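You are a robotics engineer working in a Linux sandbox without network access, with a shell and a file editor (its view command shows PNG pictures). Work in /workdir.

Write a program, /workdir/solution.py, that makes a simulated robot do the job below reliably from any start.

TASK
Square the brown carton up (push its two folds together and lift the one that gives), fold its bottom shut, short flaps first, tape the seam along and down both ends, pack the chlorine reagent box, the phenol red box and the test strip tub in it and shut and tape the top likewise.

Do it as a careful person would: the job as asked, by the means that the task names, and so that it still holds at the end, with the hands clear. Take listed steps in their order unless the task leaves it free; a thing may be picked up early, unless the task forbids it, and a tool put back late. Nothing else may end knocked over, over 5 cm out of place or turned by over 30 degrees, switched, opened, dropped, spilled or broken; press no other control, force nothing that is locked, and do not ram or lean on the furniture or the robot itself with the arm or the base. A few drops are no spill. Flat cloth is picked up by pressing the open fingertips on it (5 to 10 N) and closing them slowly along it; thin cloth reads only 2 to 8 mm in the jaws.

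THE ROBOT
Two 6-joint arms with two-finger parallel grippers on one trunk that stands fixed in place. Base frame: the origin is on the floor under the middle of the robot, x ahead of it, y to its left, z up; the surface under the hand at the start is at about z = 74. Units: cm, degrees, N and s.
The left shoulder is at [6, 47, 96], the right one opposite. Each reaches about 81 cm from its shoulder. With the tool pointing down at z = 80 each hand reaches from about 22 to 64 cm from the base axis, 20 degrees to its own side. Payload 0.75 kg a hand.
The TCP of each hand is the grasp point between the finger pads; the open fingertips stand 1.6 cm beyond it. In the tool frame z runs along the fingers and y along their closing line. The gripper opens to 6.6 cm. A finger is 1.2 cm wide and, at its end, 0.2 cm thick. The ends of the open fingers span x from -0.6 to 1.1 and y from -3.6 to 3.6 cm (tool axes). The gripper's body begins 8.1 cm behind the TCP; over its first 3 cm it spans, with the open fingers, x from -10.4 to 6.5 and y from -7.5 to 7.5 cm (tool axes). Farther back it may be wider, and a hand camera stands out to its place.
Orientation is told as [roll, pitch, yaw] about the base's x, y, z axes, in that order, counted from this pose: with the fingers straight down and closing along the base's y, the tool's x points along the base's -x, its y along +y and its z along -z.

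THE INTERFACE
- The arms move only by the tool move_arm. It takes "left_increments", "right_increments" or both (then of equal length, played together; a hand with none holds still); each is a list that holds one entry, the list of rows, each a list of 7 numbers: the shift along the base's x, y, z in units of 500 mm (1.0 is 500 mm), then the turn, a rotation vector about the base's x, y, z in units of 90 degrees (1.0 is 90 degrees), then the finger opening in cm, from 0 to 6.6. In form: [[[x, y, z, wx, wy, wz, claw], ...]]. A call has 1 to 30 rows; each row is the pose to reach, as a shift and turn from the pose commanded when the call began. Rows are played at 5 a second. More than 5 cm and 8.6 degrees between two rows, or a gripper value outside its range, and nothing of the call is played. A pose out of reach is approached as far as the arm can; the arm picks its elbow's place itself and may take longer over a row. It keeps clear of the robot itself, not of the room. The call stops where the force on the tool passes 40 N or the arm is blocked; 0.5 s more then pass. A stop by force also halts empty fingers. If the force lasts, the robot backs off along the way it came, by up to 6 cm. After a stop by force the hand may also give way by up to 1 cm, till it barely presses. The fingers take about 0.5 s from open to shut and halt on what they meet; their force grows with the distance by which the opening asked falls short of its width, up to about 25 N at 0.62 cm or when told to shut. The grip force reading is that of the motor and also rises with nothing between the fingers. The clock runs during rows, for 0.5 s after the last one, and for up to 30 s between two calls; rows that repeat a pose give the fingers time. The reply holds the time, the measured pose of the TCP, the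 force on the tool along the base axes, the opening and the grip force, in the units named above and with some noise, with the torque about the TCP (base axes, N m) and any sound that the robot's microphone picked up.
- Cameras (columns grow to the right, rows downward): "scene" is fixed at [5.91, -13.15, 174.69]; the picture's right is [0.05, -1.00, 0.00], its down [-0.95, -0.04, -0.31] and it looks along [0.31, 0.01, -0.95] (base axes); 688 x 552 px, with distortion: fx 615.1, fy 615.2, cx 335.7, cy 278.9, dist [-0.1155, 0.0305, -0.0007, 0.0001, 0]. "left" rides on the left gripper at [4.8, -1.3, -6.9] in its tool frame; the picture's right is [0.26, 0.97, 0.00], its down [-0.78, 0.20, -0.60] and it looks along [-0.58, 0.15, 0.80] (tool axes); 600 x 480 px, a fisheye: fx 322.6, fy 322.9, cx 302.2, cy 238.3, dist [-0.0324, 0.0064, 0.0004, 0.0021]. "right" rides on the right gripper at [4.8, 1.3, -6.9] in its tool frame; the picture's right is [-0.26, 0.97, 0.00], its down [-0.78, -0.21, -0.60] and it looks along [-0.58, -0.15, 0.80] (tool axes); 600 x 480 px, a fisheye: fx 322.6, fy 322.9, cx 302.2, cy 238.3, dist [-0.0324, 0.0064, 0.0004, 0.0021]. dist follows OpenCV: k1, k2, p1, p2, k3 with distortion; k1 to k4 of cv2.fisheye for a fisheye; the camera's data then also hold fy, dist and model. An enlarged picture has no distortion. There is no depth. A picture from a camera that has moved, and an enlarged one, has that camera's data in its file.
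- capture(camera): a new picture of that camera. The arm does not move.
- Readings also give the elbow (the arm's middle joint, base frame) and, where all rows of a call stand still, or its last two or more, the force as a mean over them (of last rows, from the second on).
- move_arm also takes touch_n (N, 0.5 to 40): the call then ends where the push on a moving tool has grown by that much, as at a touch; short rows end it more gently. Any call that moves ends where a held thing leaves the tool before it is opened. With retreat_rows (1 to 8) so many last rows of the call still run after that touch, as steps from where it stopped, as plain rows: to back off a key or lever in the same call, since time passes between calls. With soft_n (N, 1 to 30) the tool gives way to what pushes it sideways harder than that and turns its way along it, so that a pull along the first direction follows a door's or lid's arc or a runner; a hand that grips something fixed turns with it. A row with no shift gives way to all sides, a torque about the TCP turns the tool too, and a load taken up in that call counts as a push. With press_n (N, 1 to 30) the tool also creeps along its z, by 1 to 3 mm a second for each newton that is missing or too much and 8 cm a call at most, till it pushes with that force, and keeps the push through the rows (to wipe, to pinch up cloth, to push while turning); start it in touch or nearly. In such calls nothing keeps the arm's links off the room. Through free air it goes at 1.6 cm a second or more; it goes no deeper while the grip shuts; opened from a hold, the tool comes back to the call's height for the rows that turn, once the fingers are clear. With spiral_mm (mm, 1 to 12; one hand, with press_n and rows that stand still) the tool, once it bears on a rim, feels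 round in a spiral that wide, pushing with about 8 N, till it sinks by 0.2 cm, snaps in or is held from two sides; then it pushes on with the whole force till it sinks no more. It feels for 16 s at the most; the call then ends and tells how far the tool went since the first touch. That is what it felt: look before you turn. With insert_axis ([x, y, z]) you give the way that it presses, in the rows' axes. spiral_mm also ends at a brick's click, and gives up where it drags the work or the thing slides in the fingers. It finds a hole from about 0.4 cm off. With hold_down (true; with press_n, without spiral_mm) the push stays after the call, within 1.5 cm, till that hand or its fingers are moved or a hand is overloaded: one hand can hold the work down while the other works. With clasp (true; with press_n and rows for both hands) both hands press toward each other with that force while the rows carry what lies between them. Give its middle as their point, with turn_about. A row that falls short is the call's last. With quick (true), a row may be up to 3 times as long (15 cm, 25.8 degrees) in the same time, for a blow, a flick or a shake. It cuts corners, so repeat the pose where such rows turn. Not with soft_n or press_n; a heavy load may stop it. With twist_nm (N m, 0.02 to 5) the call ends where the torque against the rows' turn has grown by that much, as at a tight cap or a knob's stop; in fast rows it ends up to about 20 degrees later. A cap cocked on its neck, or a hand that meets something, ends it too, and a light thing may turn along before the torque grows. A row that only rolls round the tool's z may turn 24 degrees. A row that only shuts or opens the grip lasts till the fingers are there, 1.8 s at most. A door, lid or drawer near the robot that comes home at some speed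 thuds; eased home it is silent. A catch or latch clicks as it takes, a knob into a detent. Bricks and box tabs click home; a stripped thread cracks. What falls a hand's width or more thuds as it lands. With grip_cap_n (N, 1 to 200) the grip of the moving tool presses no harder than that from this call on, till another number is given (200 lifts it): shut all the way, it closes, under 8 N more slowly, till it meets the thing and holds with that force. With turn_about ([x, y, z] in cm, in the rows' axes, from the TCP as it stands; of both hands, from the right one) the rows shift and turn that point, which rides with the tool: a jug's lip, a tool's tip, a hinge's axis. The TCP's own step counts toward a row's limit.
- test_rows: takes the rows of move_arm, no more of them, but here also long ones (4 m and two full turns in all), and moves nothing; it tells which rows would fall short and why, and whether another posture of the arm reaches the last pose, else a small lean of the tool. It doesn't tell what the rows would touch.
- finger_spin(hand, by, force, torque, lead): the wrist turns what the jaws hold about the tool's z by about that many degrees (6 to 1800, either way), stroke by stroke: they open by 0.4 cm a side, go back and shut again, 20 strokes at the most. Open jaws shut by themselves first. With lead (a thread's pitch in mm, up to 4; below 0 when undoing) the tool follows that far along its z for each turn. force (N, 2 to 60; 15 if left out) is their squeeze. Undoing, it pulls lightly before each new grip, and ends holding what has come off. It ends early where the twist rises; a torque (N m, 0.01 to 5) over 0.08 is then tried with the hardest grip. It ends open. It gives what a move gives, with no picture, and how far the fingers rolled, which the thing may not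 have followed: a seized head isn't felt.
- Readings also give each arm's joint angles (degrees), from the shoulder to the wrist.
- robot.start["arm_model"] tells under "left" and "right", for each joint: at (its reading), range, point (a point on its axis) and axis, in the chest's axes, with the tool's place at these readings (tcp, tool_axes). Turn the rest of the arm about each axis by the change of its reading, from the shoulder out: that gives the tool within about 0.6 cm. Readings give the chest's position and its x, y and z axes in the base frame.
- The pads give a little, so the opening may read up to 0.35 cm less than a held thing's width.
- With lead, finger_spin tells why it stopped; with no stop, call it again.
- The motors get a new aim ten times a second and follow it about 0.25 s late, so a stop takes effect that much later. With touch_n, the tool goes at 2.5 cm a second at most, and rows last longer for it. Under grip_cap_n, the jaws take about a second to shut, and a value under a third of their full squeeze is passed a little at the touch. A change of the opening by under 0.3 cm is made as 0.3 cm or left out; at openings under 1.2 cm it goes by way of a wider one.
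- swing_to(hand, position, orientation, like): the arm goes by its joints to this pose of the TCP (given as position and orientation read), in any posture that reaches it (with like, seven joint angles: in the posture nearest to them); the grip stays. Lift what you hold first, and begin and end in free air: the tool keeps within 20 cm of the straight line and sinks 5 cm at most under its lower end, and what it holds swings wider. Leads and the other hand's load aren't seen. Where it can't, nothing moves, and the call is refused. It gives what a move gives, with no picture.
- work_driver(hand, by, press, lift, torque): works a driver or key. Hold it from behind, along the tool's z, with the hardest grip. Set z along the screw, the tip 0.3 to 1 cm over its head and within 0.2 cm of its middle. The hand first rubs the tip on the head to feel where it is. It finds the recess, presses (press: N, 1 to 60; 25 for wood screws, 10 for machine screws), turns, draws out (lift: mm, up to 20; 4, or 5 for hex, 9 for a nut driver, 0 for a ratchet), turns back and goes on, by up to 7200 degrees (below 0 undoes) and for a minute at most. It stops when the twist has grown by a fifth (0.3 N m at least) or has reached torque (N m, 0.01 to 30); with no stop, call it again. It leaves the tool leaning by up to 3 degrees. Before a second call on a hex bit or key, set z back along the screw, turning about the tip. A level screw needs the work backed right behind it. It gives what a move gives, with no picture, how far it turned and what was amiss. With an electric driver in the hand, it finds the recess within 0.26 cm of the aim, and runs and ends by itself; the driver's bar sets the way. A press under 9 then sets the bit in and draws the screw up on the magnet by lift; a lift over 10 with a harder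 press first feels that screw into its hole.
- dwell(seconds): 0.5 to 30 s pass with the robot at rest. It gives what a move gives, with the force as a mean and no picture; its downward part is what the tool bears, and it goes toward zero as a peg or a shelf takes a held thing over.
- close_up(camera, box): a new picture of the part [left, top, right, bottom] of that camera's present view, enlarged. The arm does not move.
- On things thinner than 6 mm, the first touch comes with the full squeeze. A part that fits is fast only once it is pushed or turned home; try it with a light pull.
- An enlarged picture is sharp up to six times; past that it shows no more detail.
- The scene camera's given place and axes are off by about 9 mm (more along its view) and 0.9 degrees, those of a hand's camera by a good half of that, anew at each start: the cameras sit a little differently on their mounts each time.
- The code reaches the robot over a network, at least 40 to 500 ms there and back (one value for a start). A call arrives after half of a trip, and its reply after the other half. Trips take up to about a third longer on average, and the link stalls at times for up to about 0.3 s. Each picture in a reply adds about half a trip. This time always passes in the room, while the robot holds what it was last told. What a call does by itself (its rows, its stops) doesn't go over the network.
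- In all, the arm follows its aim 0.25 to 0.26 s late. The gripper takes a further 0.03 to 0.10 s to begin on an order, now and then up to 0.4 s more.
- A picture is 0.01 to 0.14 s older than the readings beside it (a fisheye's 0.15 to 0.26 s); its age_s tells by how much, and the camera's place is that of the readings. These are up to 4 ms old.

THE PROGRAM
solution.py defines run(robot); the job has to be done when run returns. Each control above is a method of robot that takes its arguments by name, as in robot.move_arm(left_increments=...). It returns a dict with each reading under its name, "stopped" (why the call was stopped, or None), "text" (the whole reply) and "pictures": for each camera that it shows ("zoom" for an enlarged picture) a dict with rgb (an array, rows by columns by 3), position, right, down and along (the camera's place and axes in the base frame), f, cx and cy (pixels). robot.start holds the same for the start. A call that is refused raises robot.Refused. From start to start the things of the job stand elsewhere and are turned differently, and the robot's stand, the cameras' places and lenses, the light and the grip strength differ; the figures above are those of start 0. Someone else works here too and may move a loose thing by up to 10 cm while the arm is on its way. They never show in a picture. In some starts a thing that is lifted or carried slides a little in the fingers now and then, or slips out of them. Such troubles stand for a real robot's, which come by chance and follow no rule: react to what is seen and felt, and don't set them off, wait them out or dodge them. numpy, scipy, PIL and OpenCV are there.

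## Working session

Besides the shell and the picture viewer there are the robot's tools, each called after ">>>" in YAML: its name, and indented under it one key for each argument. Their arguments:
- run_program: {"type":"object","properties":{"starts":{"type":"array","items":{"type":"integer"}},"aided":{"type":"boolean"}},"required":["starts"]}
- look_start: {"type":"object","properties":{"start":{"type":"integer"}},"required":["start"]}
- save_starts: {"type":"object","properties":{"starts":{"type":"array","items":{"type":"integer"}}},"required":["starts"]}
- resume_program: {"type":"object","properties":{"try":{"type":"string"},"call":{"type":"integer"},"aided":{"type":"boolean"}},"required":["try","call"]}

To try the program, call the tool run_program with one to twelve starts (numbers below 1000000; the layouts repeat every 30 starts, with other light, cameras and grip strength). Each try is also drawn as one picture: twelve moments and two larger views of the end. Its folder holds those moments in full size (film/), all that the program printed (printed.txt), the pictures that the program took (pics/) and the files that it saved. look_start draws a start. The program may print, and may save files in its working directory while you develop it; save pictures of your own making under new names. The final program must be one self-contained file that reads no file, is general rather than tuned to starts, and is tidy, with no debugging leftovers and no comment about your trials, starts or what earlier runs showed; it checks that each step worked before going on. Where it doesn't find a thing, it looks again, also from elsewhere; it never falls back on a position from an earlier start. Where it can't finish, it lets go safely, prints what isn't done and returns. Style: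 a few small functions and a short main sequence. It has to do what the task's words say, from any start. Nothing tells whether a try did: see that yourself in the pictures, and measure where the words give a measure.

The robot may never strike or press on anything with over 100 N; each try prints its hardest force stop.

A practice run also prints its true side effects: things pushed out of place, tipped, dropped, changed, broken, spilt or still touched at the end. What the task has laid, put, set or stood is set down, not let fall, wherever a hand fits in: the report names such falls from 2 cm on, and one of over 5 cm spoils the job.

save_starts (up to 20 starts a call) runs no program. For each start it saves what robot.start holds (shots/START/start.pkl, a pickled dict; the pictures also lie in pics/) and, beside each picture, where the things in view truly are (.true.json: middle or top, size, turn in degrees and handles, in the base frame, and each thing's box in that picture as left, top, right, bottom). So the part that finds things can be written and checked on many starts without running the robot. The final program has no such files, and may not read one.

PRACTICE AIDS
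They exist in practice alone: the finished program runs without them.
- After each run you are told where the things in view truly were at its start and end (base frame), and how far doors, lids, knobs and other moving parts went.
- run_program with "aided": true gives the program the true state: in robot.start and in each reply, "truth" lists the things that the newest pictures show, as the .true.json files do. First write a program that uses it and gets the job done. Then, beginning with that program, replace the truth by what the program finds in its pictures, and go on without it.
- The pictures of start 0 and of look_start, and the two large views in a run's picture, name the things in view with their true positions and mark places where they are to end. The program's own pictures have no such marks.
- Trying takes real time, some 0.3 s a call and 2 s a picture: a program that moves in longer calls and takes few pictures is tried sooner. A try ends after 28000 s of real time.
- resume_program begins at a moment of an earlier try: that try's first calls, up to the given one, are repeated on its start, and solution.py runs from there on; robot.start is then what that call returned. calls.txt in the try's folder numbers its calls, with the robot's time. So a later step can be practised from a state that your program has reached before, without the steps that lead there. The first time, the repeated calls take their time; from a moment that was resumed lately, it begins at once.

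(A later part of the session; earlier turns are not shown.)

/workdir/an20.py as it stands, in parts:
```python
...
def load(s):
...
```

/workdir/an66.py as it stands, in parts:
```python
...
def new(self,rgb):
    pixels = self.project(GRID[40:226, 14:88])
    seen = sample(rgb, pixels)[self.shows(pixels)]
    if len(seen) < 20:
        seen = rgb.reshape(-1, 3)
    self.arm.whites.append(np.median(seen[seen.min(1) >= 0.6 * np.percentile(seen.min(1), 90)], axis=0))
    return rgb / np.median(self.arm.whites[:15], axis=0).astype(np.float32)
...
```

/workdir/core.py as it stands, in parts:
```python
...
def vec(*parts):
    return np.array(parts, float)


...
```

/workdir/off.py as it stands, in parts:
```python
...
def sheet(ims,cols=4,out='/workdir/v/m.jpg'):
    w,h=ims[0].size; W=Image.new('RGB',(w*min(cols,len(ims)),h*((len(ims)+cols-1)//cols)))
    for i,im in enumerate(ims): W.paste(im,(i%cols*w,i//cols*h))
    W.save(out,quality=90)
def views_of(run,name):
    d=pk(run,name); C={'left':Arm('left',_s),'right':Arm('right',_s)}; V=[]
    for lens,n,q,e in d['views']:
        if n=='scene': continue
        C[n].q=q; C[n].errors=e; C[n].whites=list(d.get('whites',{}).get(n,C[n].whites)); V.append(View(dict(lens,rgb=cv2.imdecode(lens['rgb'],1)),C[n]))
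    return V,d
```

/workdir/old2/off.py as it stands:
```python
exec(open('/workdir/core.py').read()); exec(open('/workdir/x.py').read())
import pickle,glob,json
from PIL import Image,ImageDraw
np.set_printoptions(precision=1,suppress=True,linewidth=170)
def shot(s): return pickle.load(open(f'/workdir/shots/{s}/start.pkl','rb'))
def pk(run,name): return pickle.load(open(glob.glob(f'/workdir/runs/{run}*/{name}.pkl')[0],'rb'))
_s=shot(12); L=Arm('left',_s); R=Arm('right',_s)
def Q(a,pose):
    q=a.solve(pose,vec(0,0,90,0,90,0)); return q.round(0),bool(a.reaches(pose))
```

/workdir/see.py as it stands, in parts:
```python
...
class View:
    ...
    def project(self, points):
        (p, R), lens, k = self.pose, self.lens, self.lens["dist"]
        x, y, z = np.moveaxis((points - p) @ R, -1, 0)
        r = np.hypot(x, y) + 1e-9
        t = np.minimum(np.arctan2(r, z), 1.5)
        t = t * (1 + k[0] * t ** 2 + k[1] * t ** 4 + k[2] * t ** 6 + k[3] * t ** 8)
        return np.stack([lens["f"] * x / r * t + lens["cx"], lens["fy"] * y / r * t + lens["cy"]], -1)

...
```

```bash
cd /workdir && cat mk.py; cat dbg.py; cat x20.py; cat xs.py; cat x1.py; cat x10.py; cat tl; cat ed.py
```

```text
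#!/usr/bin/env python3
"""mk.py [-r TRY STEP] [-l LAST] [-s] [extra.py]"""
import sys,pickle,base64,glob,subprocess
a=sys.argv[1:]; tail='FIRST,LAST=0,99\n'; first=0; last=99; st=''; ex=''; dry=[]
while a:
    k=a.pop(0)
    if k=='-r':
        d=glob.glob(f'/workdir/runs/{a.pop(0)}*')[0]; tag=a.pop(0); tag=int(tag) if tag.isdigit() else tag; b=pickle.load(open(d+'/state.pkl','rb'))[tag]
        first=tag if isinstance(tag,int) else 99; st+='STATE=%r\n'%base64.b64encode(b); print('resume',d.split('/')[-1],'call',pickle.loads(b)[2]); dry=[d.split('start')[-1]]
    elif k=='-R':
        first=int(a.pop(0)); S=[]
        T=a.pop(0).split(','); st+='TRIES=%r\n'%T
        for t in T:
            d=glob.glob(f'/workdir/runs/{t}')[0]; b=pickle.load(open(d+'/state.pkl','rb'))[first]; S.append(base64.b64encode(b)); print('resume',t,'call',pickle.loads(b)[2]); dry=[d.split('start')[-1]]
        st+='STATES=%r\nSTATE=STATES[-1]\n'%S
    elif k=='-l': last=int(a.pop(0))
    elif k=='-t': st+='TRACE=%r\n'%a.pop(0).split(',')
    elif k=='-c': st+='CAP=%d\n'%int(a.pop(0))
    elif k=='-s': st+='STRICT=1\n'
    else: ex+=open(k).read()
src=''.join(open('/workdir/'+f).read() for f in ('core.py','see.py','job.py','main.py','dbg.py'))+ex+f'FIRST,LAST={first},{last}\n'+st
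open('/workdir/solution.py','w').write(src)
r=subprocess.run(['python3','/workdir/dry.py']+dry,capture_output=True,text=True); print(r.stdout[-1500:],r.stderr[-1200:])

# ---- dev harness
import pickle, base64, time, traceback, sys
from PIL import Image
np.set_printoptions(precision=2,suppress=True,linewidth=200)
class D: known={}; fresh=set(); base=0; calls=0; log={}; last=None; t=0; finds=0; heard=[]; shots=0
LOG=sys.stdout if 'dry' in __import__('os').getcwd() else open('log.txt','w')
def say(*a): print(f'[{D.base+D.calls}]',' '.join(' '.join(str(x) for x in a).split()).replace('[ ','[').replace('. ',' ').replace('.]',']').replace(' ]',']'),file=LOG,flush=True)
class Spy:
    def __init__(s,r): s.r=r; s.start=r.start; s.Refused=r.Refused; s.see(r.start)
    def see(s,r):
        if 'truth' in r: D.known.update({t['name']:t for t in r['truth']}); D.fresh={t['name'] for t in r['truth']}
        if 'left_position' in r: D.last={k:v for k,v in r.items() if k!='pictures'}
        h=[l[7:] for l in r.get('text','').split('\n') if l.startswith('heard')]; D.heard+=h
        if r.get('stopped'): say('STOP',r['stopped'][:130])
        elif ' short' in r.get('text',''): say('TEXT',[l[:200] for l in r['text'].split('\n') if 'short' in l])
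    def __getattr__(s,n):
        def f(**k):
            r=getattr(s.r,n)(**k); D.calls+=1
            if D.calls>globals().get('CAP',1e9): say('CAP'); raise SystemExit
            s.see(r); return r
        return f
def flaps():
    fl={}
    for n,t in D.known.items():
        n=n.split()
        if n[0]=='brown' and 'now' in t:
            k=''.join(w[0] for w in n[2:]); fl['W' if k[1]=='w' else k[:2]]=180-t['now'] if k=='bw' else t['now']
    return ' '.join(f'{k}={v:.0f}' for k,v in sorted(fl.items()) if abs(v)>0.7)
def true_x(th):
    t=D.known.get({'carton':'brown carton','tape gun':'blue tape gun'}.get(th.name,th.name))
    if not t: return None
    if th.name!='carton': return vec(*t['centre'][:2],t['yaw'])
    if len(th.x)==4: return vec(*t['centre'][:2],t['yaw']+90)
    l,r=(D.known.get(f'brown carton {s} wall') for s in ('left','right'))
    if l and r:
        l,r=vec(*l['centre']),vec(*r['centre']); return vec(*(l+r)[:2]/2,th.x[2]+wrap(heading(l-r)-90-th.x[2],180))
def line(tag='',*arms):
    o=tag
    for a in arms: o+=f" {a.name[0].upper()}{a.pose[0].round(1)} e{a.error.round(1)} F{np.round(D.last[a.name+'_force'])}"+(f" w{a.width}" if a.grip<6.6 else '')
    t=D.known.get('brown carton'); h=D.heard[:]; D.heard.clear()
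    say(o,f"C{t['centre']} y{t['yaw']:.0f} t{t['tilt']}" if t else '',flaps(),h or '')
def keep(file,views,**k):
    pickle.dump(dict(views=[(dict(v.lens,rgb=cv2.imencode('.jpg',v.lens['rgb'],[1,95])[1]),v.arm.name,v.q,v.arm.errors) for v in views],whites={v.arm.name:v.arm.whites[:15] for v in views},known=D.known,**k),open(file+'.pkl','wb'))
_fit=fit
def fit(*a,**k):
    x,D.support=_fit(*a,**k)
    D.fitx=x; D.best=max(getattr(D,'best',0),D.support)
    if len(x)>20: say('calib',D.support.round(2),len(a[0]),'L',x[3:18].round(1),'R',x[18:].round(1)); keep('calib',a[0])
    return x,D.support
_find=Thing.find
def find(th,views,*a,**k):
    x0=th.x.copy(); n=f'f{D.base+D.calls:04d}'; keep(n,views,name=th.name,x=x0,hinge=getattr(th,'hinge',None)); D.best=0
    try: r=_find(th,views,*a,**k)
    except Trouble: say('NOT FOUND',th.name,round(float(D.best),2),true_x(th)); raise
    t=true_x(th); d='?' if t is None else np.r_[th.x[:2]-t[:2],0 if 'tub' in th.name else wrap(th.x[2]-t[2])].round(1)
    if th.name=='carton' and t is not None: D.gauge=vec(*d[:2],0)
    say('find',th.name[:6],''.join(v.arm.name[0] for v in views),th.x.round(1),'err',d,f's{D.best:.2f} moved {r:.1f}',flaps() if th.name=='carton' else '',*[h for h in D.heard if '=' in h]); D.heard[:]=[h for h in D.heard if '=' not in h]; return r
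Thing.find=find
_stayed=Thing.stayed
def stayed(th,views):
    keep(f'f{D.base+D.calls:04d}',views,name=th.name,x=th.x,hinge=getattr(th,'hinge',None)); r=_stayed(th,views)
    if not r or D.support<0.7: say('stayed',r,round(float(D.support),2),(D.fitx-th.x).round(1))
    return r
Thing.stayed=stayed
_recover=recover
def recover(rig):
    e=sys.exc_info()[1]; say('TROUBLE',e,[f.name for f in traceback.extract_tb(e.__traceback__)][1:4] if e else ''); line('',*rig.arms)
    if globals().get('STRICT'): raise SystemExit
    _recover(rig)
_play=Rig.play
def play(rig,tracks,*a,**k):
    for arm,rows in tracks.items():
        for q in rows:
            if (q<JOINT_RANGE[:,0]-3).any() or (q>JOINT_RANGE[:,1]+3).any(): say('RANGE',arm.name,q.round(0),[f.name for f in traceback.extract_stack()][-5:-1]); break
    _play(rig,tracks,*a,**k); st=traceback.extract_stack(); fs=[f for f in st if f.name in TRACE]
    if fs and 'brown carton' in D.known and not any(f.name in ('withdraw','swing','settle','rise') for f in st):
        f=fs[-1]; c=D.things[0]; t=true_x(c); P=c.pose; o=f'{f.name[:6]}:{(f.line or "")[4:22]}|'
        for arm in tracks: o+=f" {arm.name[0].upper()}{((arm.pose[0]-P[0])@P[1]).round(2)} e{(arm.error@P[1]).round(1)} F{np.round(D.last[arm.name+'_force'])}"+(f" w{arm.width}" if arm.grip<6.6 else '')
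        h=D.heard[:]; D.heard.clear(); tt=D.known['brown carton']
        say(o,'C',np.r_[((vec(*t[:2],74)-P[0])@P[1])[:2],wrap(t[2]-c.x[2])].round(1) if t is not None else '',f"z{tt['centre'][2]} t{tt['tilt']}",flaps(),h or '')
Rig.play=play; TRACE=()
def snap(rig,c,name=None,at=None,half=90):
    v=rig.look(c)[0]; p=v.lens
    if at is not None:
        u,w=v.project(vec(*at)); H,W=p['rgb'].shape[:2]; hv=half*H/W; u=np.clip(u,half,W-half); w=np.clip(w,hv,H-hv)
        p=rig.robot.close_up(camera=c.name,box=[int(u-half),int(w-hv),int(u+half),int(w+hv)])['pictures']['zoom']
    if name is None: name=f'a{D.shots:02d}'; D.shots+=1
    Image.fromarray(p['rgb']).save(name+'.png'); keep(name,[v]); return v
def mark(rig,things,tag):
    st=([{k:v for k,v in o.__dict__.items() if k not in('model','robot','stand','left','right','arms')} for o in (rig.left,rig.right,rig,*things)],D.known,D.base+D.calls,D.last)
    D.log[tag]=pickle.dumps(st); pickle.dump(D.log,open('state.pkl','wb'))
def run(robot):
    st=pickle.loads(base64.b64decode(STATE)) if 'STATE' in globals() else None
    if 'STATES' in globals() and 'dry' not in __import__('os').getcwd():
        pics=robot.start.get('pictures',{}); S=[pickle.loads(base64.b64decode(s)) for s in STATES]
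        def miss(s):
            if 'left_position' in robot.start: return abs(s[3]['clock']-robot.start['clock'])*0.01+norm(vec(*s[3]['left_position'])-robot.start['left_position'])+norm(vec(*s[3]['right_position'])-robot.start['right_position'])
            return abs(s[3]['clock']-robot.start['clock'])
        me=__import__('os').getcwd(); say('cwd',me,list(robot.start)[:6],robot.start.get('text','')[:200])
        k=[i for i,t in enumerate(TRIES) if me.endswith('start'+t.split('start')[-1])]
        st=S[k[0]] if k else min(S,key=miss)
    if st and 'left_position' not in robot.start: robot.start=dict(st[3],**robot.start)
    robot=Spy(robot); rig=Rig(robot); carton,items,gun=Carton(),contents(),Gun(); things=[carton,*items,gun]
    if st:
        for o,d in zip((rig.left,rig.right,rig,*things),[d for d in st[0] if set(d)!={'errors'}]): o.__dict__.update(d)
        D.known,D.base=st[1],st[2]; carton.taped=getattr(carton,'taped',False); carton.passes=getattr(carton,'passes',0); rig.sounds=[]
        if len(gun.x)==3: gun.x=np.r_[gun.x,20]; gun.spread=np.r_[gun.spread,12]
        if len(carton.x)==7: carton.x=np.insert(carton.x,3,88); carton.spread=np.r_[carton.spread,12]
        if len(carton.x)>4: carton.model=standing(carton.hinge)
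    D.rig,D.things=rig,things
    steps=work(rig,carton,items,gun)
    try:
        for i,(name,step,*args) in enumerate(steps):
            if i<FIRST: continue
            mark(rig,things,i); say(f'== {i} {name} t={D.last["clock"]:.0f}')
            if i>LAST: break
            attempt(rig,step,*args)
        else: mark(rig,things,len(steps)); say(f'== end t={D.last["clock"]:.0f}')
        if 'extra' in globals(): extra(rig,carton,items,gun)
    except Trouble as e: say('GAVE UP',e)
    except SystemExit: pass
    except Exception:
        if LOG is sys.stdout: raise
        say('CRASH',traceback.format_exc()[-900:]); print('crash')
def scene(rig,tag=None):
    p=rig.robot.capture(camera='scene')['pictures']['scene']
    Image.fromarray(p['rgb']).save(f's{D.shots:02d}.png'); D.shots+=1
    if tag is not None: line(tag,*rig.arms)
def gtrue(rig,tag=''):
    """hold parameters from the truth"""
    arm=rig.right; g=D.known['blue tape gun']; p,R=arm.pose_at(arm.q); off=getattr(D,'gauge',ZERO)
    c=R.T@(vec(*g['centre'])+off-p); h=R.T@(vec(*g['handles'][0])+off-p)
    F=D.things[0].facing(ZERO,np.eye(3)); d=unit(c-h); n=unit(np.cross(d,Y)); n=n if n[2]<0 else -n
    x=rot(n,-11)@d; y=np.cross(n,x); G=np.column_stack([x,y,n]); tcp=vec(0,0,2.9)-G.T@c
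    say(tag,f"p{np.degrees(np.arcsin(G[2,0])):.0f} k{-np.degrees(np.arcsin(G[1,0])):.0f}",(tcp-GRASP).round(1),'ro',((p+R@(c+G@(ROLLER-Z*2.9))-F[0])@F[1]).round(1),f"w{arm.width}",'' if 'blue tape gun' in D.fresh else 'STALE',D.heard[:] or ''); D.heard.clear()
    return tcp,G.T
_filled=filled
def filled(rig,carton):
    _l=rig.look; vs=[]; rig.look=lambda *a: vs.extend(_l(*a)) or vs
    a=_filled(rig,carton); del rig.look; keep(f'fill{D.base+D.calls:04d}',vs,x=carton.x); t=true_x(carton); o=''
    if t is not None:
        T=on_table(*t[:2],wrap(t[2],90))
        for it in D.things[1:4]:
            k=D.known[it.name]; p=(vec(*k['centre'])-T[0])@T[1]
            if norm(p[:2])<13: o+=f" {it.name[:2]}{p.round(1)}y{wrap(k['yaw']-t[2],180):.0f}t{k['tilt']}"
    say('filled',a,o); return a
_bear=Rig.bear
def bear(rig,arm,force,most):
    _bear(rig,arm,force,most); f=traceback.extract_stack()[-2].name
    if f in('take_gun','loosen','stop_left_fold','drag'): D.heard.append(f'{f[:4]}{arm.name[0]}={arm.pose[0][2]-74:.2f}')
Rig.bear=bear

def tr(th):
    t=D.known.get({'tape gun':'blue tape gun'}.get(th.name,th.name)); return t and f"{t['centre']} y{t['yaw']} t{t['tilt']} h{t.get('handles')}"
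_mo=Loose.make_out
def mo(th,views,afresh=False):
    if not th.fallen: return _mo(th,views,afresh)
    keep(f'm{D.base+D.calls:04d}',views,name=th.name,x=th.x.copy()); o=[]; _s=Thing.seek
    def sk(t,v): r=_s(t,v); o.append(f'{r[0].round(1)}{r[1]:.2f}'); return r
    Thing.seek=sk
    try: _mo(th,views,afresh)
    finally: Thing.seek=_s; say('  made',len(views),*o[:len(th.rolls)],'T',tr(th))
Loose.make_out=mo
_rg=right_gun
def right_gun(rig,gun):
    _c=Rig.clench
    def cl(rig,arm,*a,**k): _c(rig,arm,*a,**k); scene(rig); say('  clench',arm.pose[0].round(1),arm.error.round(1),arm.width,tr(gun))
    Rig.clench=cl
    try: _rg(rig,gun)
    finally: Rig.clench=_c
def restore(rig,gun):
    while gun.home:
        with wielding(rig,gun): pass
def extra(rig,carton,items,gun):
    seed=int(__import__('os').getcwd().split('start')[-1]) if 'dry' not in __import__('os').getcwd() else 0
    rng=np.random.default_rng(seed+SEED); fake=Carton(); fake.stands(*ALONG,ON_FLAPS); arm=rig.right; withdraw(rig,*rig.arms)
    for k in range(DROPS):
        kind=(seed+k)%5; take_gun(rig,gun); say('home',tr(gun)); lift_gun(rig,gun)
        if kind in(1,2,3):
            a=arm.joints; b=arm.solve((CARRY,DOWN)); rig.swing({arm:arm.pose_at(a+(b-a)*(rng.uniform(.2,1) if kind==1 else 1))},speed=2.5)
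        if kind in(2,3):
            set_hand(arm,0,roller_tip(0)); a=arm.joints; b=arm.solve(roller(fake,(8,-20,-1),5)); rig.swing({arm:arm.pose_at(a+(b-a)*rng.uniform(.2,.9),arm.tip)},speed=2.5)
        if kind==4: rig.swing({arm:over_home(gun.home,2,18,20)},speed=2.5)
        with suppress(Trouble): rig.clench(arm,OPEN)
        arm.load=ZERO; gun.fallen=True; rig.go(arm,backed(arm.aim,4)); withdraw(rig,arm); rig.wait(2); scene(rig); say('== DROP',kind,tr(gun))
        attempt(rig,restore,gun); scene(rig); say('== restored',tr(gun))
SEED,DROPS=0,4
_pl=Rig.play
def pl(rig,tracks,*a,**k):
    _pl(rig,tracks,*a,**k); st=traceback.extract_stack()
    fs=[f for f in st if f.name in ('roll_wall','tape_seam','flatten','clear_gun','tape_far_end','bring_gun','take_gun','lay_strip','lift_gun','return_gun')]
    if fs and not any(f.name in('settle','search','bear','recover','reach_for') for f in st) and 'blue tape gun' in D.known and rig.right in tracks and D.things[0].hinge:
        c=D.things[0]; F=c.facing(ZERO,np.eye(3)); o=f'{(fs[-1].line or "")[4:30]}|'; arm=rig.right
        o+=f" {((arm.pose[0]-F[0])@F[1]).round(1)} e{(arm.error@F[1]).round(1)}"
        gtrue(rig,o+f" T{D.last['right_ft_torque'][1]} F{norm(vec(*D.last['right_force'])):.0f} C{(true_x(c)-c.x[:3]+getattr(D,'gauge',0)).round(1)}")
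    fs=[f for f in st if f.name=='lower_in']
    if fs and not any(f.name in('settle','search','pick','swivel') for f in st) and 'brown carton' in D.known:
        c=D.things[0]; F=c.facing(ZERO,np.eye(3)); arm=rig.left; t=true_x(c); T=on_table(*t[:2],wrap(t[2],90))
        o=f'{(fs[-1].line or "")[4:26]}| {((arm.pose[0]-F[0])@F[1]+Z*c.hinge).round(1)} e{(arm.error@F[1]).round(1)} F{np.round(D.last["left_force"])} w{arm.width} C{(t-c.x[:3]).round(1)}'
        for it in D.things[1:4]:
            k=D.known[it.name]; p=(vec(*k['centre'])-T[0])@T[1]
            if norm(p[:2])<13: o+=f" {it.name[:2]}{p.round(1)}y{wrap(k['yaw']-t[2],180):.0f}t{k['tilt']}"
        say(o,flaps().replace('bb=90','').replace('fb=90','').replace('lb=90','').replace('rb=90',''),D.heard[:] or ''); D.heard.clear()


Rig.play=pl

def tape_shots(rig,carton):
    c=carton; top=c.facing(ZERO,np.eye(3)); left,right=rig.arms
    for arm,loc,f,i in ((right,(-11,0,-3),55,20),(right,(11,0,-3),-35,50),(left,(0,0,0),0,20)):
        t=point(top,loc)
        for d in (24,28,33):
            pose=aimed(arm,t,rot(Y,-f)@leaning(arm,i),d)
            if fits(arm,pose): rig.swing({arm:pose},hold=2); snap(rig,arm,at=t,half=170); withdraw(rig,arm); break

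_to=turn_over
def turn_over(rig,carton): tape_shots(rig,carton); _to(rig,carton)
def extra(rig,carton,items,gun): tape_shots(rig,carton)
#!/bin/bash
# tl RUN from to : compact gun trace
awk -F'[][]' -v a=$2 -v b=$3 '$2>=a&&$2<=b' runs/$1/log.txt | sed -E "s/ T[-0-9.]+//; s/\] [^|]*\|/]/; s/'//g; s/ \[[-0-9. ]+\] ro/ ro/" | cut -c1-${4:-135}
def sub(f,a,b):
    s=open('/workdir/'+f).read(); assert s.count(a)==1,(f,a,s.count(a)); open('/workdir/'+f,'w').write(s.replace(a,b))
def cut(f,a,b,new):
    """replace from the start of a up to (not including) b"""
    s=open('/workdir/'+f).read(); assert s.count(a)==1,(f,a,s.count(a)); i=s.index(a); j=s.index(b,i+1) if b else len(s); open('/workdir/'+f,'w').write(s[:i]+new+s[j:])
```

```bash
cd /workdir && cat off.py; cat an80.py; for s in 1 20 22 29 5; do echo "== $s"; grep -E 'DROP|restored|clench|made|TROUB|GAVE' runs/140_start$s/log.txt | cut -c1-230 | tail -8; done; ls runs/139_start1005 | head -20; ls runs/140_start20
```

```text
exec(open('/workdir/core.py').read()); exec(open('/workdir/see.py').read())
import pickle,glob,json,time
from PIL import Image,ImageDraw
np.set_printoptions(precision=2,suppress=True,linewidth=170)
def shot(s): return pickle.load(open(f'/workdir/shots/{s}/start.pkl','rb'))
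def pk(run,name): return pickle.load(open(glob.glob(f'/workdir/runs/{run}*/{name}.pkl')[0],'rb'))
def truth(s):
    k={}
    for f in glob.glob(f'/workdir/shots/{s}/pics/*.true.json'): k.update({t['name']:t for t in json.load(open(f))['things']})
    return k
_s=shot(12); L=Arm('left',_s); R=Arm('right',_s)
def Q(a,pose): return a.solve(pose).round(0),bool(a.reaches(pose))
def overlay(v,model,x,crop=True,size=500,reach=3):
    P=edge_points(model.shape(x)); i,n,w,_=v.match(model,P,reach); px=v.project(P).reshape(-1,2); p=px[i]
    lo=np.clip(px.min(0)-15,0,None) if crop else vec(0,0); hi=np.minimum(px.max(0)+15,v.hidden.shape[::-1]) if crop else vec(*v.hidden.shape[::-1])
    d=max(20,(hi-lo).max()); k=size/d; lo=lo.astype(int)
    im=Image.fromarray(v.lens['rgb']).transform((size,size),Image.AFFINE,(1/k,0,lo[0],0,1/k,lo[1]),Image.BICUBIC); D=ImageDraw.Draw(im)
    for a,ww in zip(p,w):
        a=(a+.5-lo)*k; D.ellipse([a[0]-1.3,a[1]-1.3,a[0]+1.3,a[1]+1.3],fill=(0,255,0) if abs(ww)<2.5 else (255,0,0))
    return im
def sheet(ims,cols=4,out='/workdir/v/m.jpg'):
    w,h=ims[0].size; W=Image.new('RGB',(w*min(cols,len(ims)),h*((len(ims)+cols-1)//cols)))
    for i,im in enumerate(ims): W.paste(im,(i%cols*w,i//cols*h))
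    W.save(out,quality=90)
def views_of(run,name):
    d=pk(run,name); C={'left':Arm('left',_s),'right':Arm('right',_s)}; V=[]
    for lens,n,q,e in d['views']:
        if n=='scene': continue
        C[n].q=q; C[n].errors=e; C[n].whites=list(d.get('whites',{}).get(n,C[n].whites)); V.append(View(dict(lens,rgb=cv2.imdecode(lens['rgb'],1)),C[n]))
    return V,d
from off import *
import off
PL=[block(vec(-4,-3.4,0),Y*5.8,X*10.5,ZERO),block(vec(6.5,-3.6,0),Y*6,vec(7.5,-6,0)*0+vec(3.5,-3,0),ZERO)]
PL2=[block(vec(-4,-3.4,0),Y*5.8,X*10.5,ZERO),block(vec(6.5,2.4,0),vec(7.5,-7,0),vec(-6,-0.5,0),ZERO)]
ims=[]
for r,ns,tx in (('137_start133',(841,843,845,867),(50.55,-45.58,-154,8.7)),('133_start58',(427,429,433,435),(33.26,-41.24,-21,21))):
    for n in ns:
        d=pickle.load(open(f'runs/{r}/f{n:04d}.pkl','rb')); off.pk=lambda a,b:d; V,_=off.views_of(r,''); o=''
        for pl in ([],PL2):
            g=Gun(); g.fallen=True; g.x[:3]=42,-55,10; g.lie(-90); g.model=Model(lambda x: point(on_roll(x),GUN_PARTS+pl),(BLUE,ORANGE),len(pl))
            x,s=fit(V,g.model,vec(*tx),g.spread); x2,s2=g.seek(V); o+=f' | {x.round(1)} {s:.2f} seek {x2.round(1)} {s2:.2f}'
        print(n,o)
        v=V[0]; im=np.clip(v.lens['rgb']*1.2,0,255).astype(np.uint8); m=(v.score(g.model.tints)>0).astype(np.uint8); im[cv2.dilate(m,np.ones((2,2)))>m]=(0,255,255); v.lens=dict(v.lens,rgb=im); ims.append(overlay(v,g.model,x,size=400))
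sheet(ims,4)
== 1
[518] made 0 [47.5 -80 1873.8 95.9]0.00 [47.5 -80 1873.8 95.9]0.00 T [50.2, -78.6, 76.7] y142.0 t176 h[[56.5, -85.6, 76.1]]
[518] made 0 [47.5 -80 1873.8 95.9]0.00 [47.5 -80 1873.8 95.9]0.00 T [50.2, -78.6, 76.7] y142.0 t176 h[[56.5, -85.6, 76.1]]
[520] made 1 [47.5 -80.1 1873.3 95.9]0.23 [48.5 -73.5 1819.1 78.5]0.24 T [50.2, -78.6, 76.7] y142.0 t176 h[[56.5, -85.6, 76.1]]
[522] made 1 [55 -75.5 1903.8 95.9]0.00 [49.7 -76.3 1909.6 82.4]0.33 T [50.2, -78.6, 76.7] y142.0 t176 h[[56.5, -85.6, 76.1]]
[524] made 1 [47.6 -80.3 1875.6 95.9]0.23 [51.9 -76.4 1915.1 97.1]0.27 T [50.2, -78.6, 76.7] y142.0 t176 h[[56.5, -85.6, 76.1]]
[526] made 1 [53.5 -74 1897.8 95.9]0.00 [54.3 -84.7 1902.6 96.2]0.27 T [50.2, -78.6, 76.7] y142.0 t176 h[[56.5, -85.6, 76.1]]
[526] TROUBLE the tape gun is nowhere to be seen ['restore', '__enter__', 'wielding']
[532] GAVE UP the tape gun is nowhere to be seen
== 20
[451] made 1 [58.9 -32.3 1657.7 41.6]0.30 [54.7 -20.4 1911.7 27.8]0.64 T [58.4, -42.6, 76.7] y-83.0 t176 h[[58.9, -33.2, 76.1]]
[457] made 3 [57.9 -42.6 2060.5 27.8]0.44 [48.7 -19.4 2288.6 22.2]0.14 T [58.4, -42.6, 76.7] y-83.0 t176 h[[58.9, -33.2, 76.1]]
[459] made 1 [54.7 -20.4 1911.7 27.8]0.00 [47 -23.7 1894.7 -21]0.51 T [58.4, -42.6, 76.7] y-83.0 t176 h[[58.9, -33.2, 76.1]]
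[465] made 3 [58 -42.5 2059 -21]0.23 [46.9 -23.9 1962.1 -7.5]0.10 T [58.4, -42.6, 76.7] y-83.0 t176 h[[58.9, -33.2, 76.1]]
[467] made 1 [58 -42.3 2057.9 -21]0.32 [46.5 -22.3 1895.5 -21.6]0.52 T [58.4, -42.6, 76.7] y-83.0 t176 h[[58.9, -33.2, 76.1]]
[473] made 3 [58 -42.5 2059.5 -22.1]0.27 [44.6 -20.7 1917.7 -23]0.13 T [58.4, -42.6, 76.7] y-83.0 t176 h[[58.9, -33.2, 76.1]]
[473] TROUBLE the tape gun is nowhere to be seen ['restore', '__enter__', 'wielding']
[479] GAVE UP the tape gun is nowhere to be seen
== 22
[443] made 0 [41.2 -48.2 1599.8 12]0.00 [41.2 -48.2 1599.8 12]0.00 T [47.1, -46.4, 76.7] y155.0 t176 h[[54.8, -51.9, 76.1]]
[443] made 0 [41.2 -48.2 1599.8 12]0.00 [41.2 -48.2 1599.8 12]0.00 T [47.1, -46.4, 76.7] y155.0 t176 h[[54.8, -51.9, 76.1]]
[445] made 1 [50.7 -47.4 1750.1 12]0.18 [46.3 -41.4 1935.3 17.3]0.24 T [47.1, -46.4, 76.7] y155.0 t176 h[[54.8, -51.9, 76.1]]
[447] made 1 [55.3 -54 1956.4 12]0.19 [44.7 -41.1 1996.6 50]0.25 T [47.1, -46.4, 76.7] y155.0 t176 h[[54.8, -51.9, 76.1]]
[449] made 1 [56.5 -47.7 1637.1 12]0.33 [60.8 -36.9 1863.8 48.2]0.27 T [47.1, -46.4, 76.7] y155.0 t176 h[[54.8, -51.9, 76.1]]
[451] made 1 [50.5 -56.7 1861.5 12]0.18 [41.4 -41.7 1960.1 43.7]0.29 T [47.1, -46.4, 76.7] y155.0 t176 h[[54.8, -51.9, 76.1]]
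[451] TROUBLE the tape gun is nowhere to be seen ['restore', '__enter__', 'wielding']
[457] GAVE UP the tape gun is nowhere to be seen
== 29
[521] made 0 [17.9 -48.3 1885.3 31.4]0.00 [17.9 -48.3 1885.3 31.4]0.00 T [22.0, -47.7, 76.7] y83.0 t176 h[[19.2, -56.8, 76.1]]
[521] made 0 [17.9 -48.3 1885.3 31.4]0.00 [17.9 -48.3 1885.3 31.4]0.00 T [22.0, -47.7, 76.7] y83.0 t176 h[[19.2, -56.8, 76.1]]
[521] made 0 [17.9 -48.3 1885.3 31.4]0.00 [17.9 -48.3 1885.3 31.4]0.00 T [22.0, -47.7, 76.7] y83.0 t176 h[[19.2, -56.8, 76.1]]
[523] made 1 [17.9 -48.3 1885.3 31.4]0.00 [17.9 -48.3 1885.3 31.4]0.00 T [22.0, -47.7, 76.7] y83.0 t176 h[[19.2, -56.8, 76.1]]
[525] made 1 [17.9 -48.3 1885.3 31.4]0.00 [17.9 -48.3 1885.3 31.4]0.00 T [22.0, -47.7, 76.7] y83.0 t176 h[[19.2, -56.8, 76.1]]
[527] made 1 [13.1 -59 2181.3 31.4]0.40 [15.3 -56.6 2217.5 28.6]0.46 T [22.0, -47.7, 76.7] y83.0 t176 h[[19.2, -56.8, 76.1]]
[527] TROUBLE the tape gun is nowhere to be seen ['restore', '__enter__', 'wielding']
[533] GAVE UP the tape gun is nowhere to be seen
== 5
[291] TROUBLE a pose is out of reach ['restore', '__enter__', 'wielding']
[299] made 1 [16.6 -51.5 625.7 29.1]0.39 [31.4 -45.6 400.3 18]0.68 T [29.5, -47.9, 78.9] y40.0 t90 h[[22.3, -53.9, 77.2]]
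[309] made 5 [16.7 -55 689.6 18]0.13 [31.6 -45.8 399.4 21.1]0.52 T [29.5, -47.9, 78.9] y40.0 t90 h[[22.3, -53.9, 77.2]]
[314] TROUBLE a pose is out of reach ['restore', '__enter__', 'wielding']
[322] made 1 [13.2 -54.5 692.6 28.1]0.40 [31.4 -45.6 760.4 18.1]0.75 T [29.5, -47.9, 78.9] y40.0 t90 h[[22.3, -53.9, 77.2]]
[332] made 5 [16.7 -53.1 671.7 18.1]0.17 [31.7 -45.8 759.1 21]0.53 T [29.5, -47.9, 78.9] y40.0 t90 h[[22.3, -53.9, 77.2]]
[338] TROUBLE a pose is out of reach ['restore', '__enter__', 'wielding']
[344] GAVE UP a pose is out of reach
calls.txt
film
film.png
l.png
pics
printed.txt
r.png
s.png
solution.py
calib.pkl
calls.txt
f0040.pkl
f0048.pkl
f0050.pkl
f0056.pkl
f0058.pkl
f0064.pkl
f0067.pkl
f0082.pkl
f0085.pkl
f0099.pkl
f0102.pkl
f0116.pkl
f0120.pkl
f0123.pkl
f0140.pkl
f0144.pkl
f0150.pkl
f0152.pkl
f0173.pkl
f0179.pkl
f0181.pkl
f0208.pkl
f0214.pkl
f0216.pkl
f0237.pkl
f0239.pkl
f0241.pkl
f0243.pkl
f0245.pkl
f0247.pkl
f0249.pkl
f0251.pkl
f0253.pkl
f0259.pkl
f0261.pkl
f0263.pkl
f0269.pkl
f0277.pkl
f0285.pkl
f0287.pkl
f0289.pkl
f0291.pkl
f0293.pkl
f0301.pkl
f0303.pkl
f0305.pkl
f0307.pkl
f0313.pkl
f0315.pkl
f0317.pkl
f0319.pkl
f0325.pkl
f0333.pkl
f0335.pkl
f0337.pkl
f0339.pkl
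f0341.pkl
f0343.pkl
f0345.pkl
f0347.pkl
f0349.pkl
f0351.pkl
f0353.pkl
f0359.pkl
f0367.pkl
f0369.pkl
f0371.pkl
f0373.pkl
f0375.pkl
f0377.pkl
f0379.pkl
f0381.pkl
f0383.pkl
f0385.pkl
f0387.pkl
f0393.pkl
f0401.pkl
f0403.pkl
f0405.pkl
f0407.pkl
f0409.pkl
f0411.pkl
f0413.pkl
f0415.pkl
f0417.pkl
f0419.pkl
f0421.pkl
f0427.pkl
f0435.pkl
f0437.pkl
f0439.pkl
f0441.pkl
f0443.pkl
f0445.pkl
f0447.pkl
f0449.pkl
f0451.pkl
f0457.pkl
f0459.pkl
f0465.pkl
f0467.pkl
f0473.pkl
film
film.png
log.txt
m0173.pkl
m0179.pkl
m0208.pkl
m0214.pkl
m0237.pkl
m0239.pkl
m0241.pkl
m0243.pkl
m0245.pkl
m0247.pkl
m0249.pkl
m0251.pkl
m0253.pkl
m0259.pkl
m0261.pkl
m0263.pkl
m0269.pkl
m0277.pkl
m0285.pkl
m0287.pkl
m0289.pkl
m0291.pkl
m0293.pkl
m0301.pkl
m0303.pkl
m0305.pkl
m0307.pkl
m0313.pkl
m0315.pkl
m0317.pkl
m0319.pkl
m0325.pkl
m0333.pkl
m0335.pkl
m0337.pkl
m0339.pkl
m0341.pkl
m0343.pkl
m0345.pkl
m0347.pkl
m0349.pkl
m0351.pkl
m0353.pkl
m0359.pkl
m0367.pkl
m0369.pkl
m0371.pkl
m0373.pkl
m0375.pkl
m0377.pkl
m0379.pkl
m0381.pkl
m0383.pkl
m0385.pkl
m0387.pkl
m0393.pkl
m0401.pkl
m0403.pkl
m0405.pkl
m0407.pkl
m0409.pkl
m0411.pkl
m0413.pkl
m0415.pkl
m0417.pkl
m0419.pkl
m0421.pkl
m0427.pkl
m0435.pkl
m0437.pkl
m0439.pkl
m0441.pkl
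m0443.pkl
m0445.pkl
m0447.pkl
m0449.pkl
m0451.pkl
m0457.pkl
m0459.pkl
m0465.pkl
m0467.pkl
m0473.pkl
pics
printed.txt
s00.png
s01.png
s02.png
solution.py
state.pkl
```

```bash
cd /workdir && cat > an81.py <<'E'
from off import *
import off
ims=[]
for r,ns in (('140_start20',(237,239,259,269)),('140_start22',(207,213,221,229)),('140_start29',(263,269,277,285))):
    fs=sorted(glob.glob(f'runs/{r}/m*.pkl')); fs=[f for f in fs if int(f[-8:-4])>=ns[0]-1]; k=0
    for f in fs:
        d=pickle.load(open(f,'rb')); off.pk=lambda a,b:d; V,_=off.views_of(r,''); t=d['known']['blue tape gun']
        if len(V)<2: continue
        for v in V[:4]:
            c=v.project(vec(*t['centre'])); im=Image.fromarray(v.lens['rgb']).crop((int(c[0]-170),int(c[1]-170),int(c[0]+170),int(c[1]+170))).resize((420,420),Image.BICUBIC); ims.append(im); k+=1
        print(f,len(V),t)
        if k>=3: break
    while len(ims)%4: ims.append(Image.new('RGB',(420,420)))
sheet(ims[:12],4)
E
python3 an81.py
```

```text
runs/140_start20/m0259.pkl 3 {'name': 'blue tape gun', 'centre': [58.4, -42.6, 76.7], 'size': [30.7, 12.5, 5.8], 'yaw': -83.0, 'tilt': 176, 'foot_top_z': [72.7, 80.8], 'handles': [[58.9, -33.2, 76.1]]}
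runs/140_start22/m0211.pkl 2 {'name': 'blue tape gun', 'centre': [47.1, -46.4, 76.7], 'size': [30.7, 12.5, 5.8], 'yaw': 155.0, 'tilt': 176, 'foot_top_z': [72.7, 80.8], 'handles': [[54.8, -51.9, 76.1]]}
runs/140_start22/m0219.pkl 2 {'name': 'blue tape gun', 'centre': [47.1, -46.4, 76.7], 'size': [30.7, 12.5, 5.8], 'yaw': 155.0, 'tilt': 176, 'foot_top_z': [72.7, 80.8], 'handles': [[54.8, -51.9, 76.1]]}
runs/140_start29/m0271.pkl 4 {'name': 'blue tape gun', 'centre': [22.0, -47.7, 76.7], 'size': [30.7, 12.5, 5.8], 'yaw': 83.0, 'tilt': 176, 'foot_top_z': [72.7, 80.8], 'handles': [[19.2, -56.8, 76.1]]}
```

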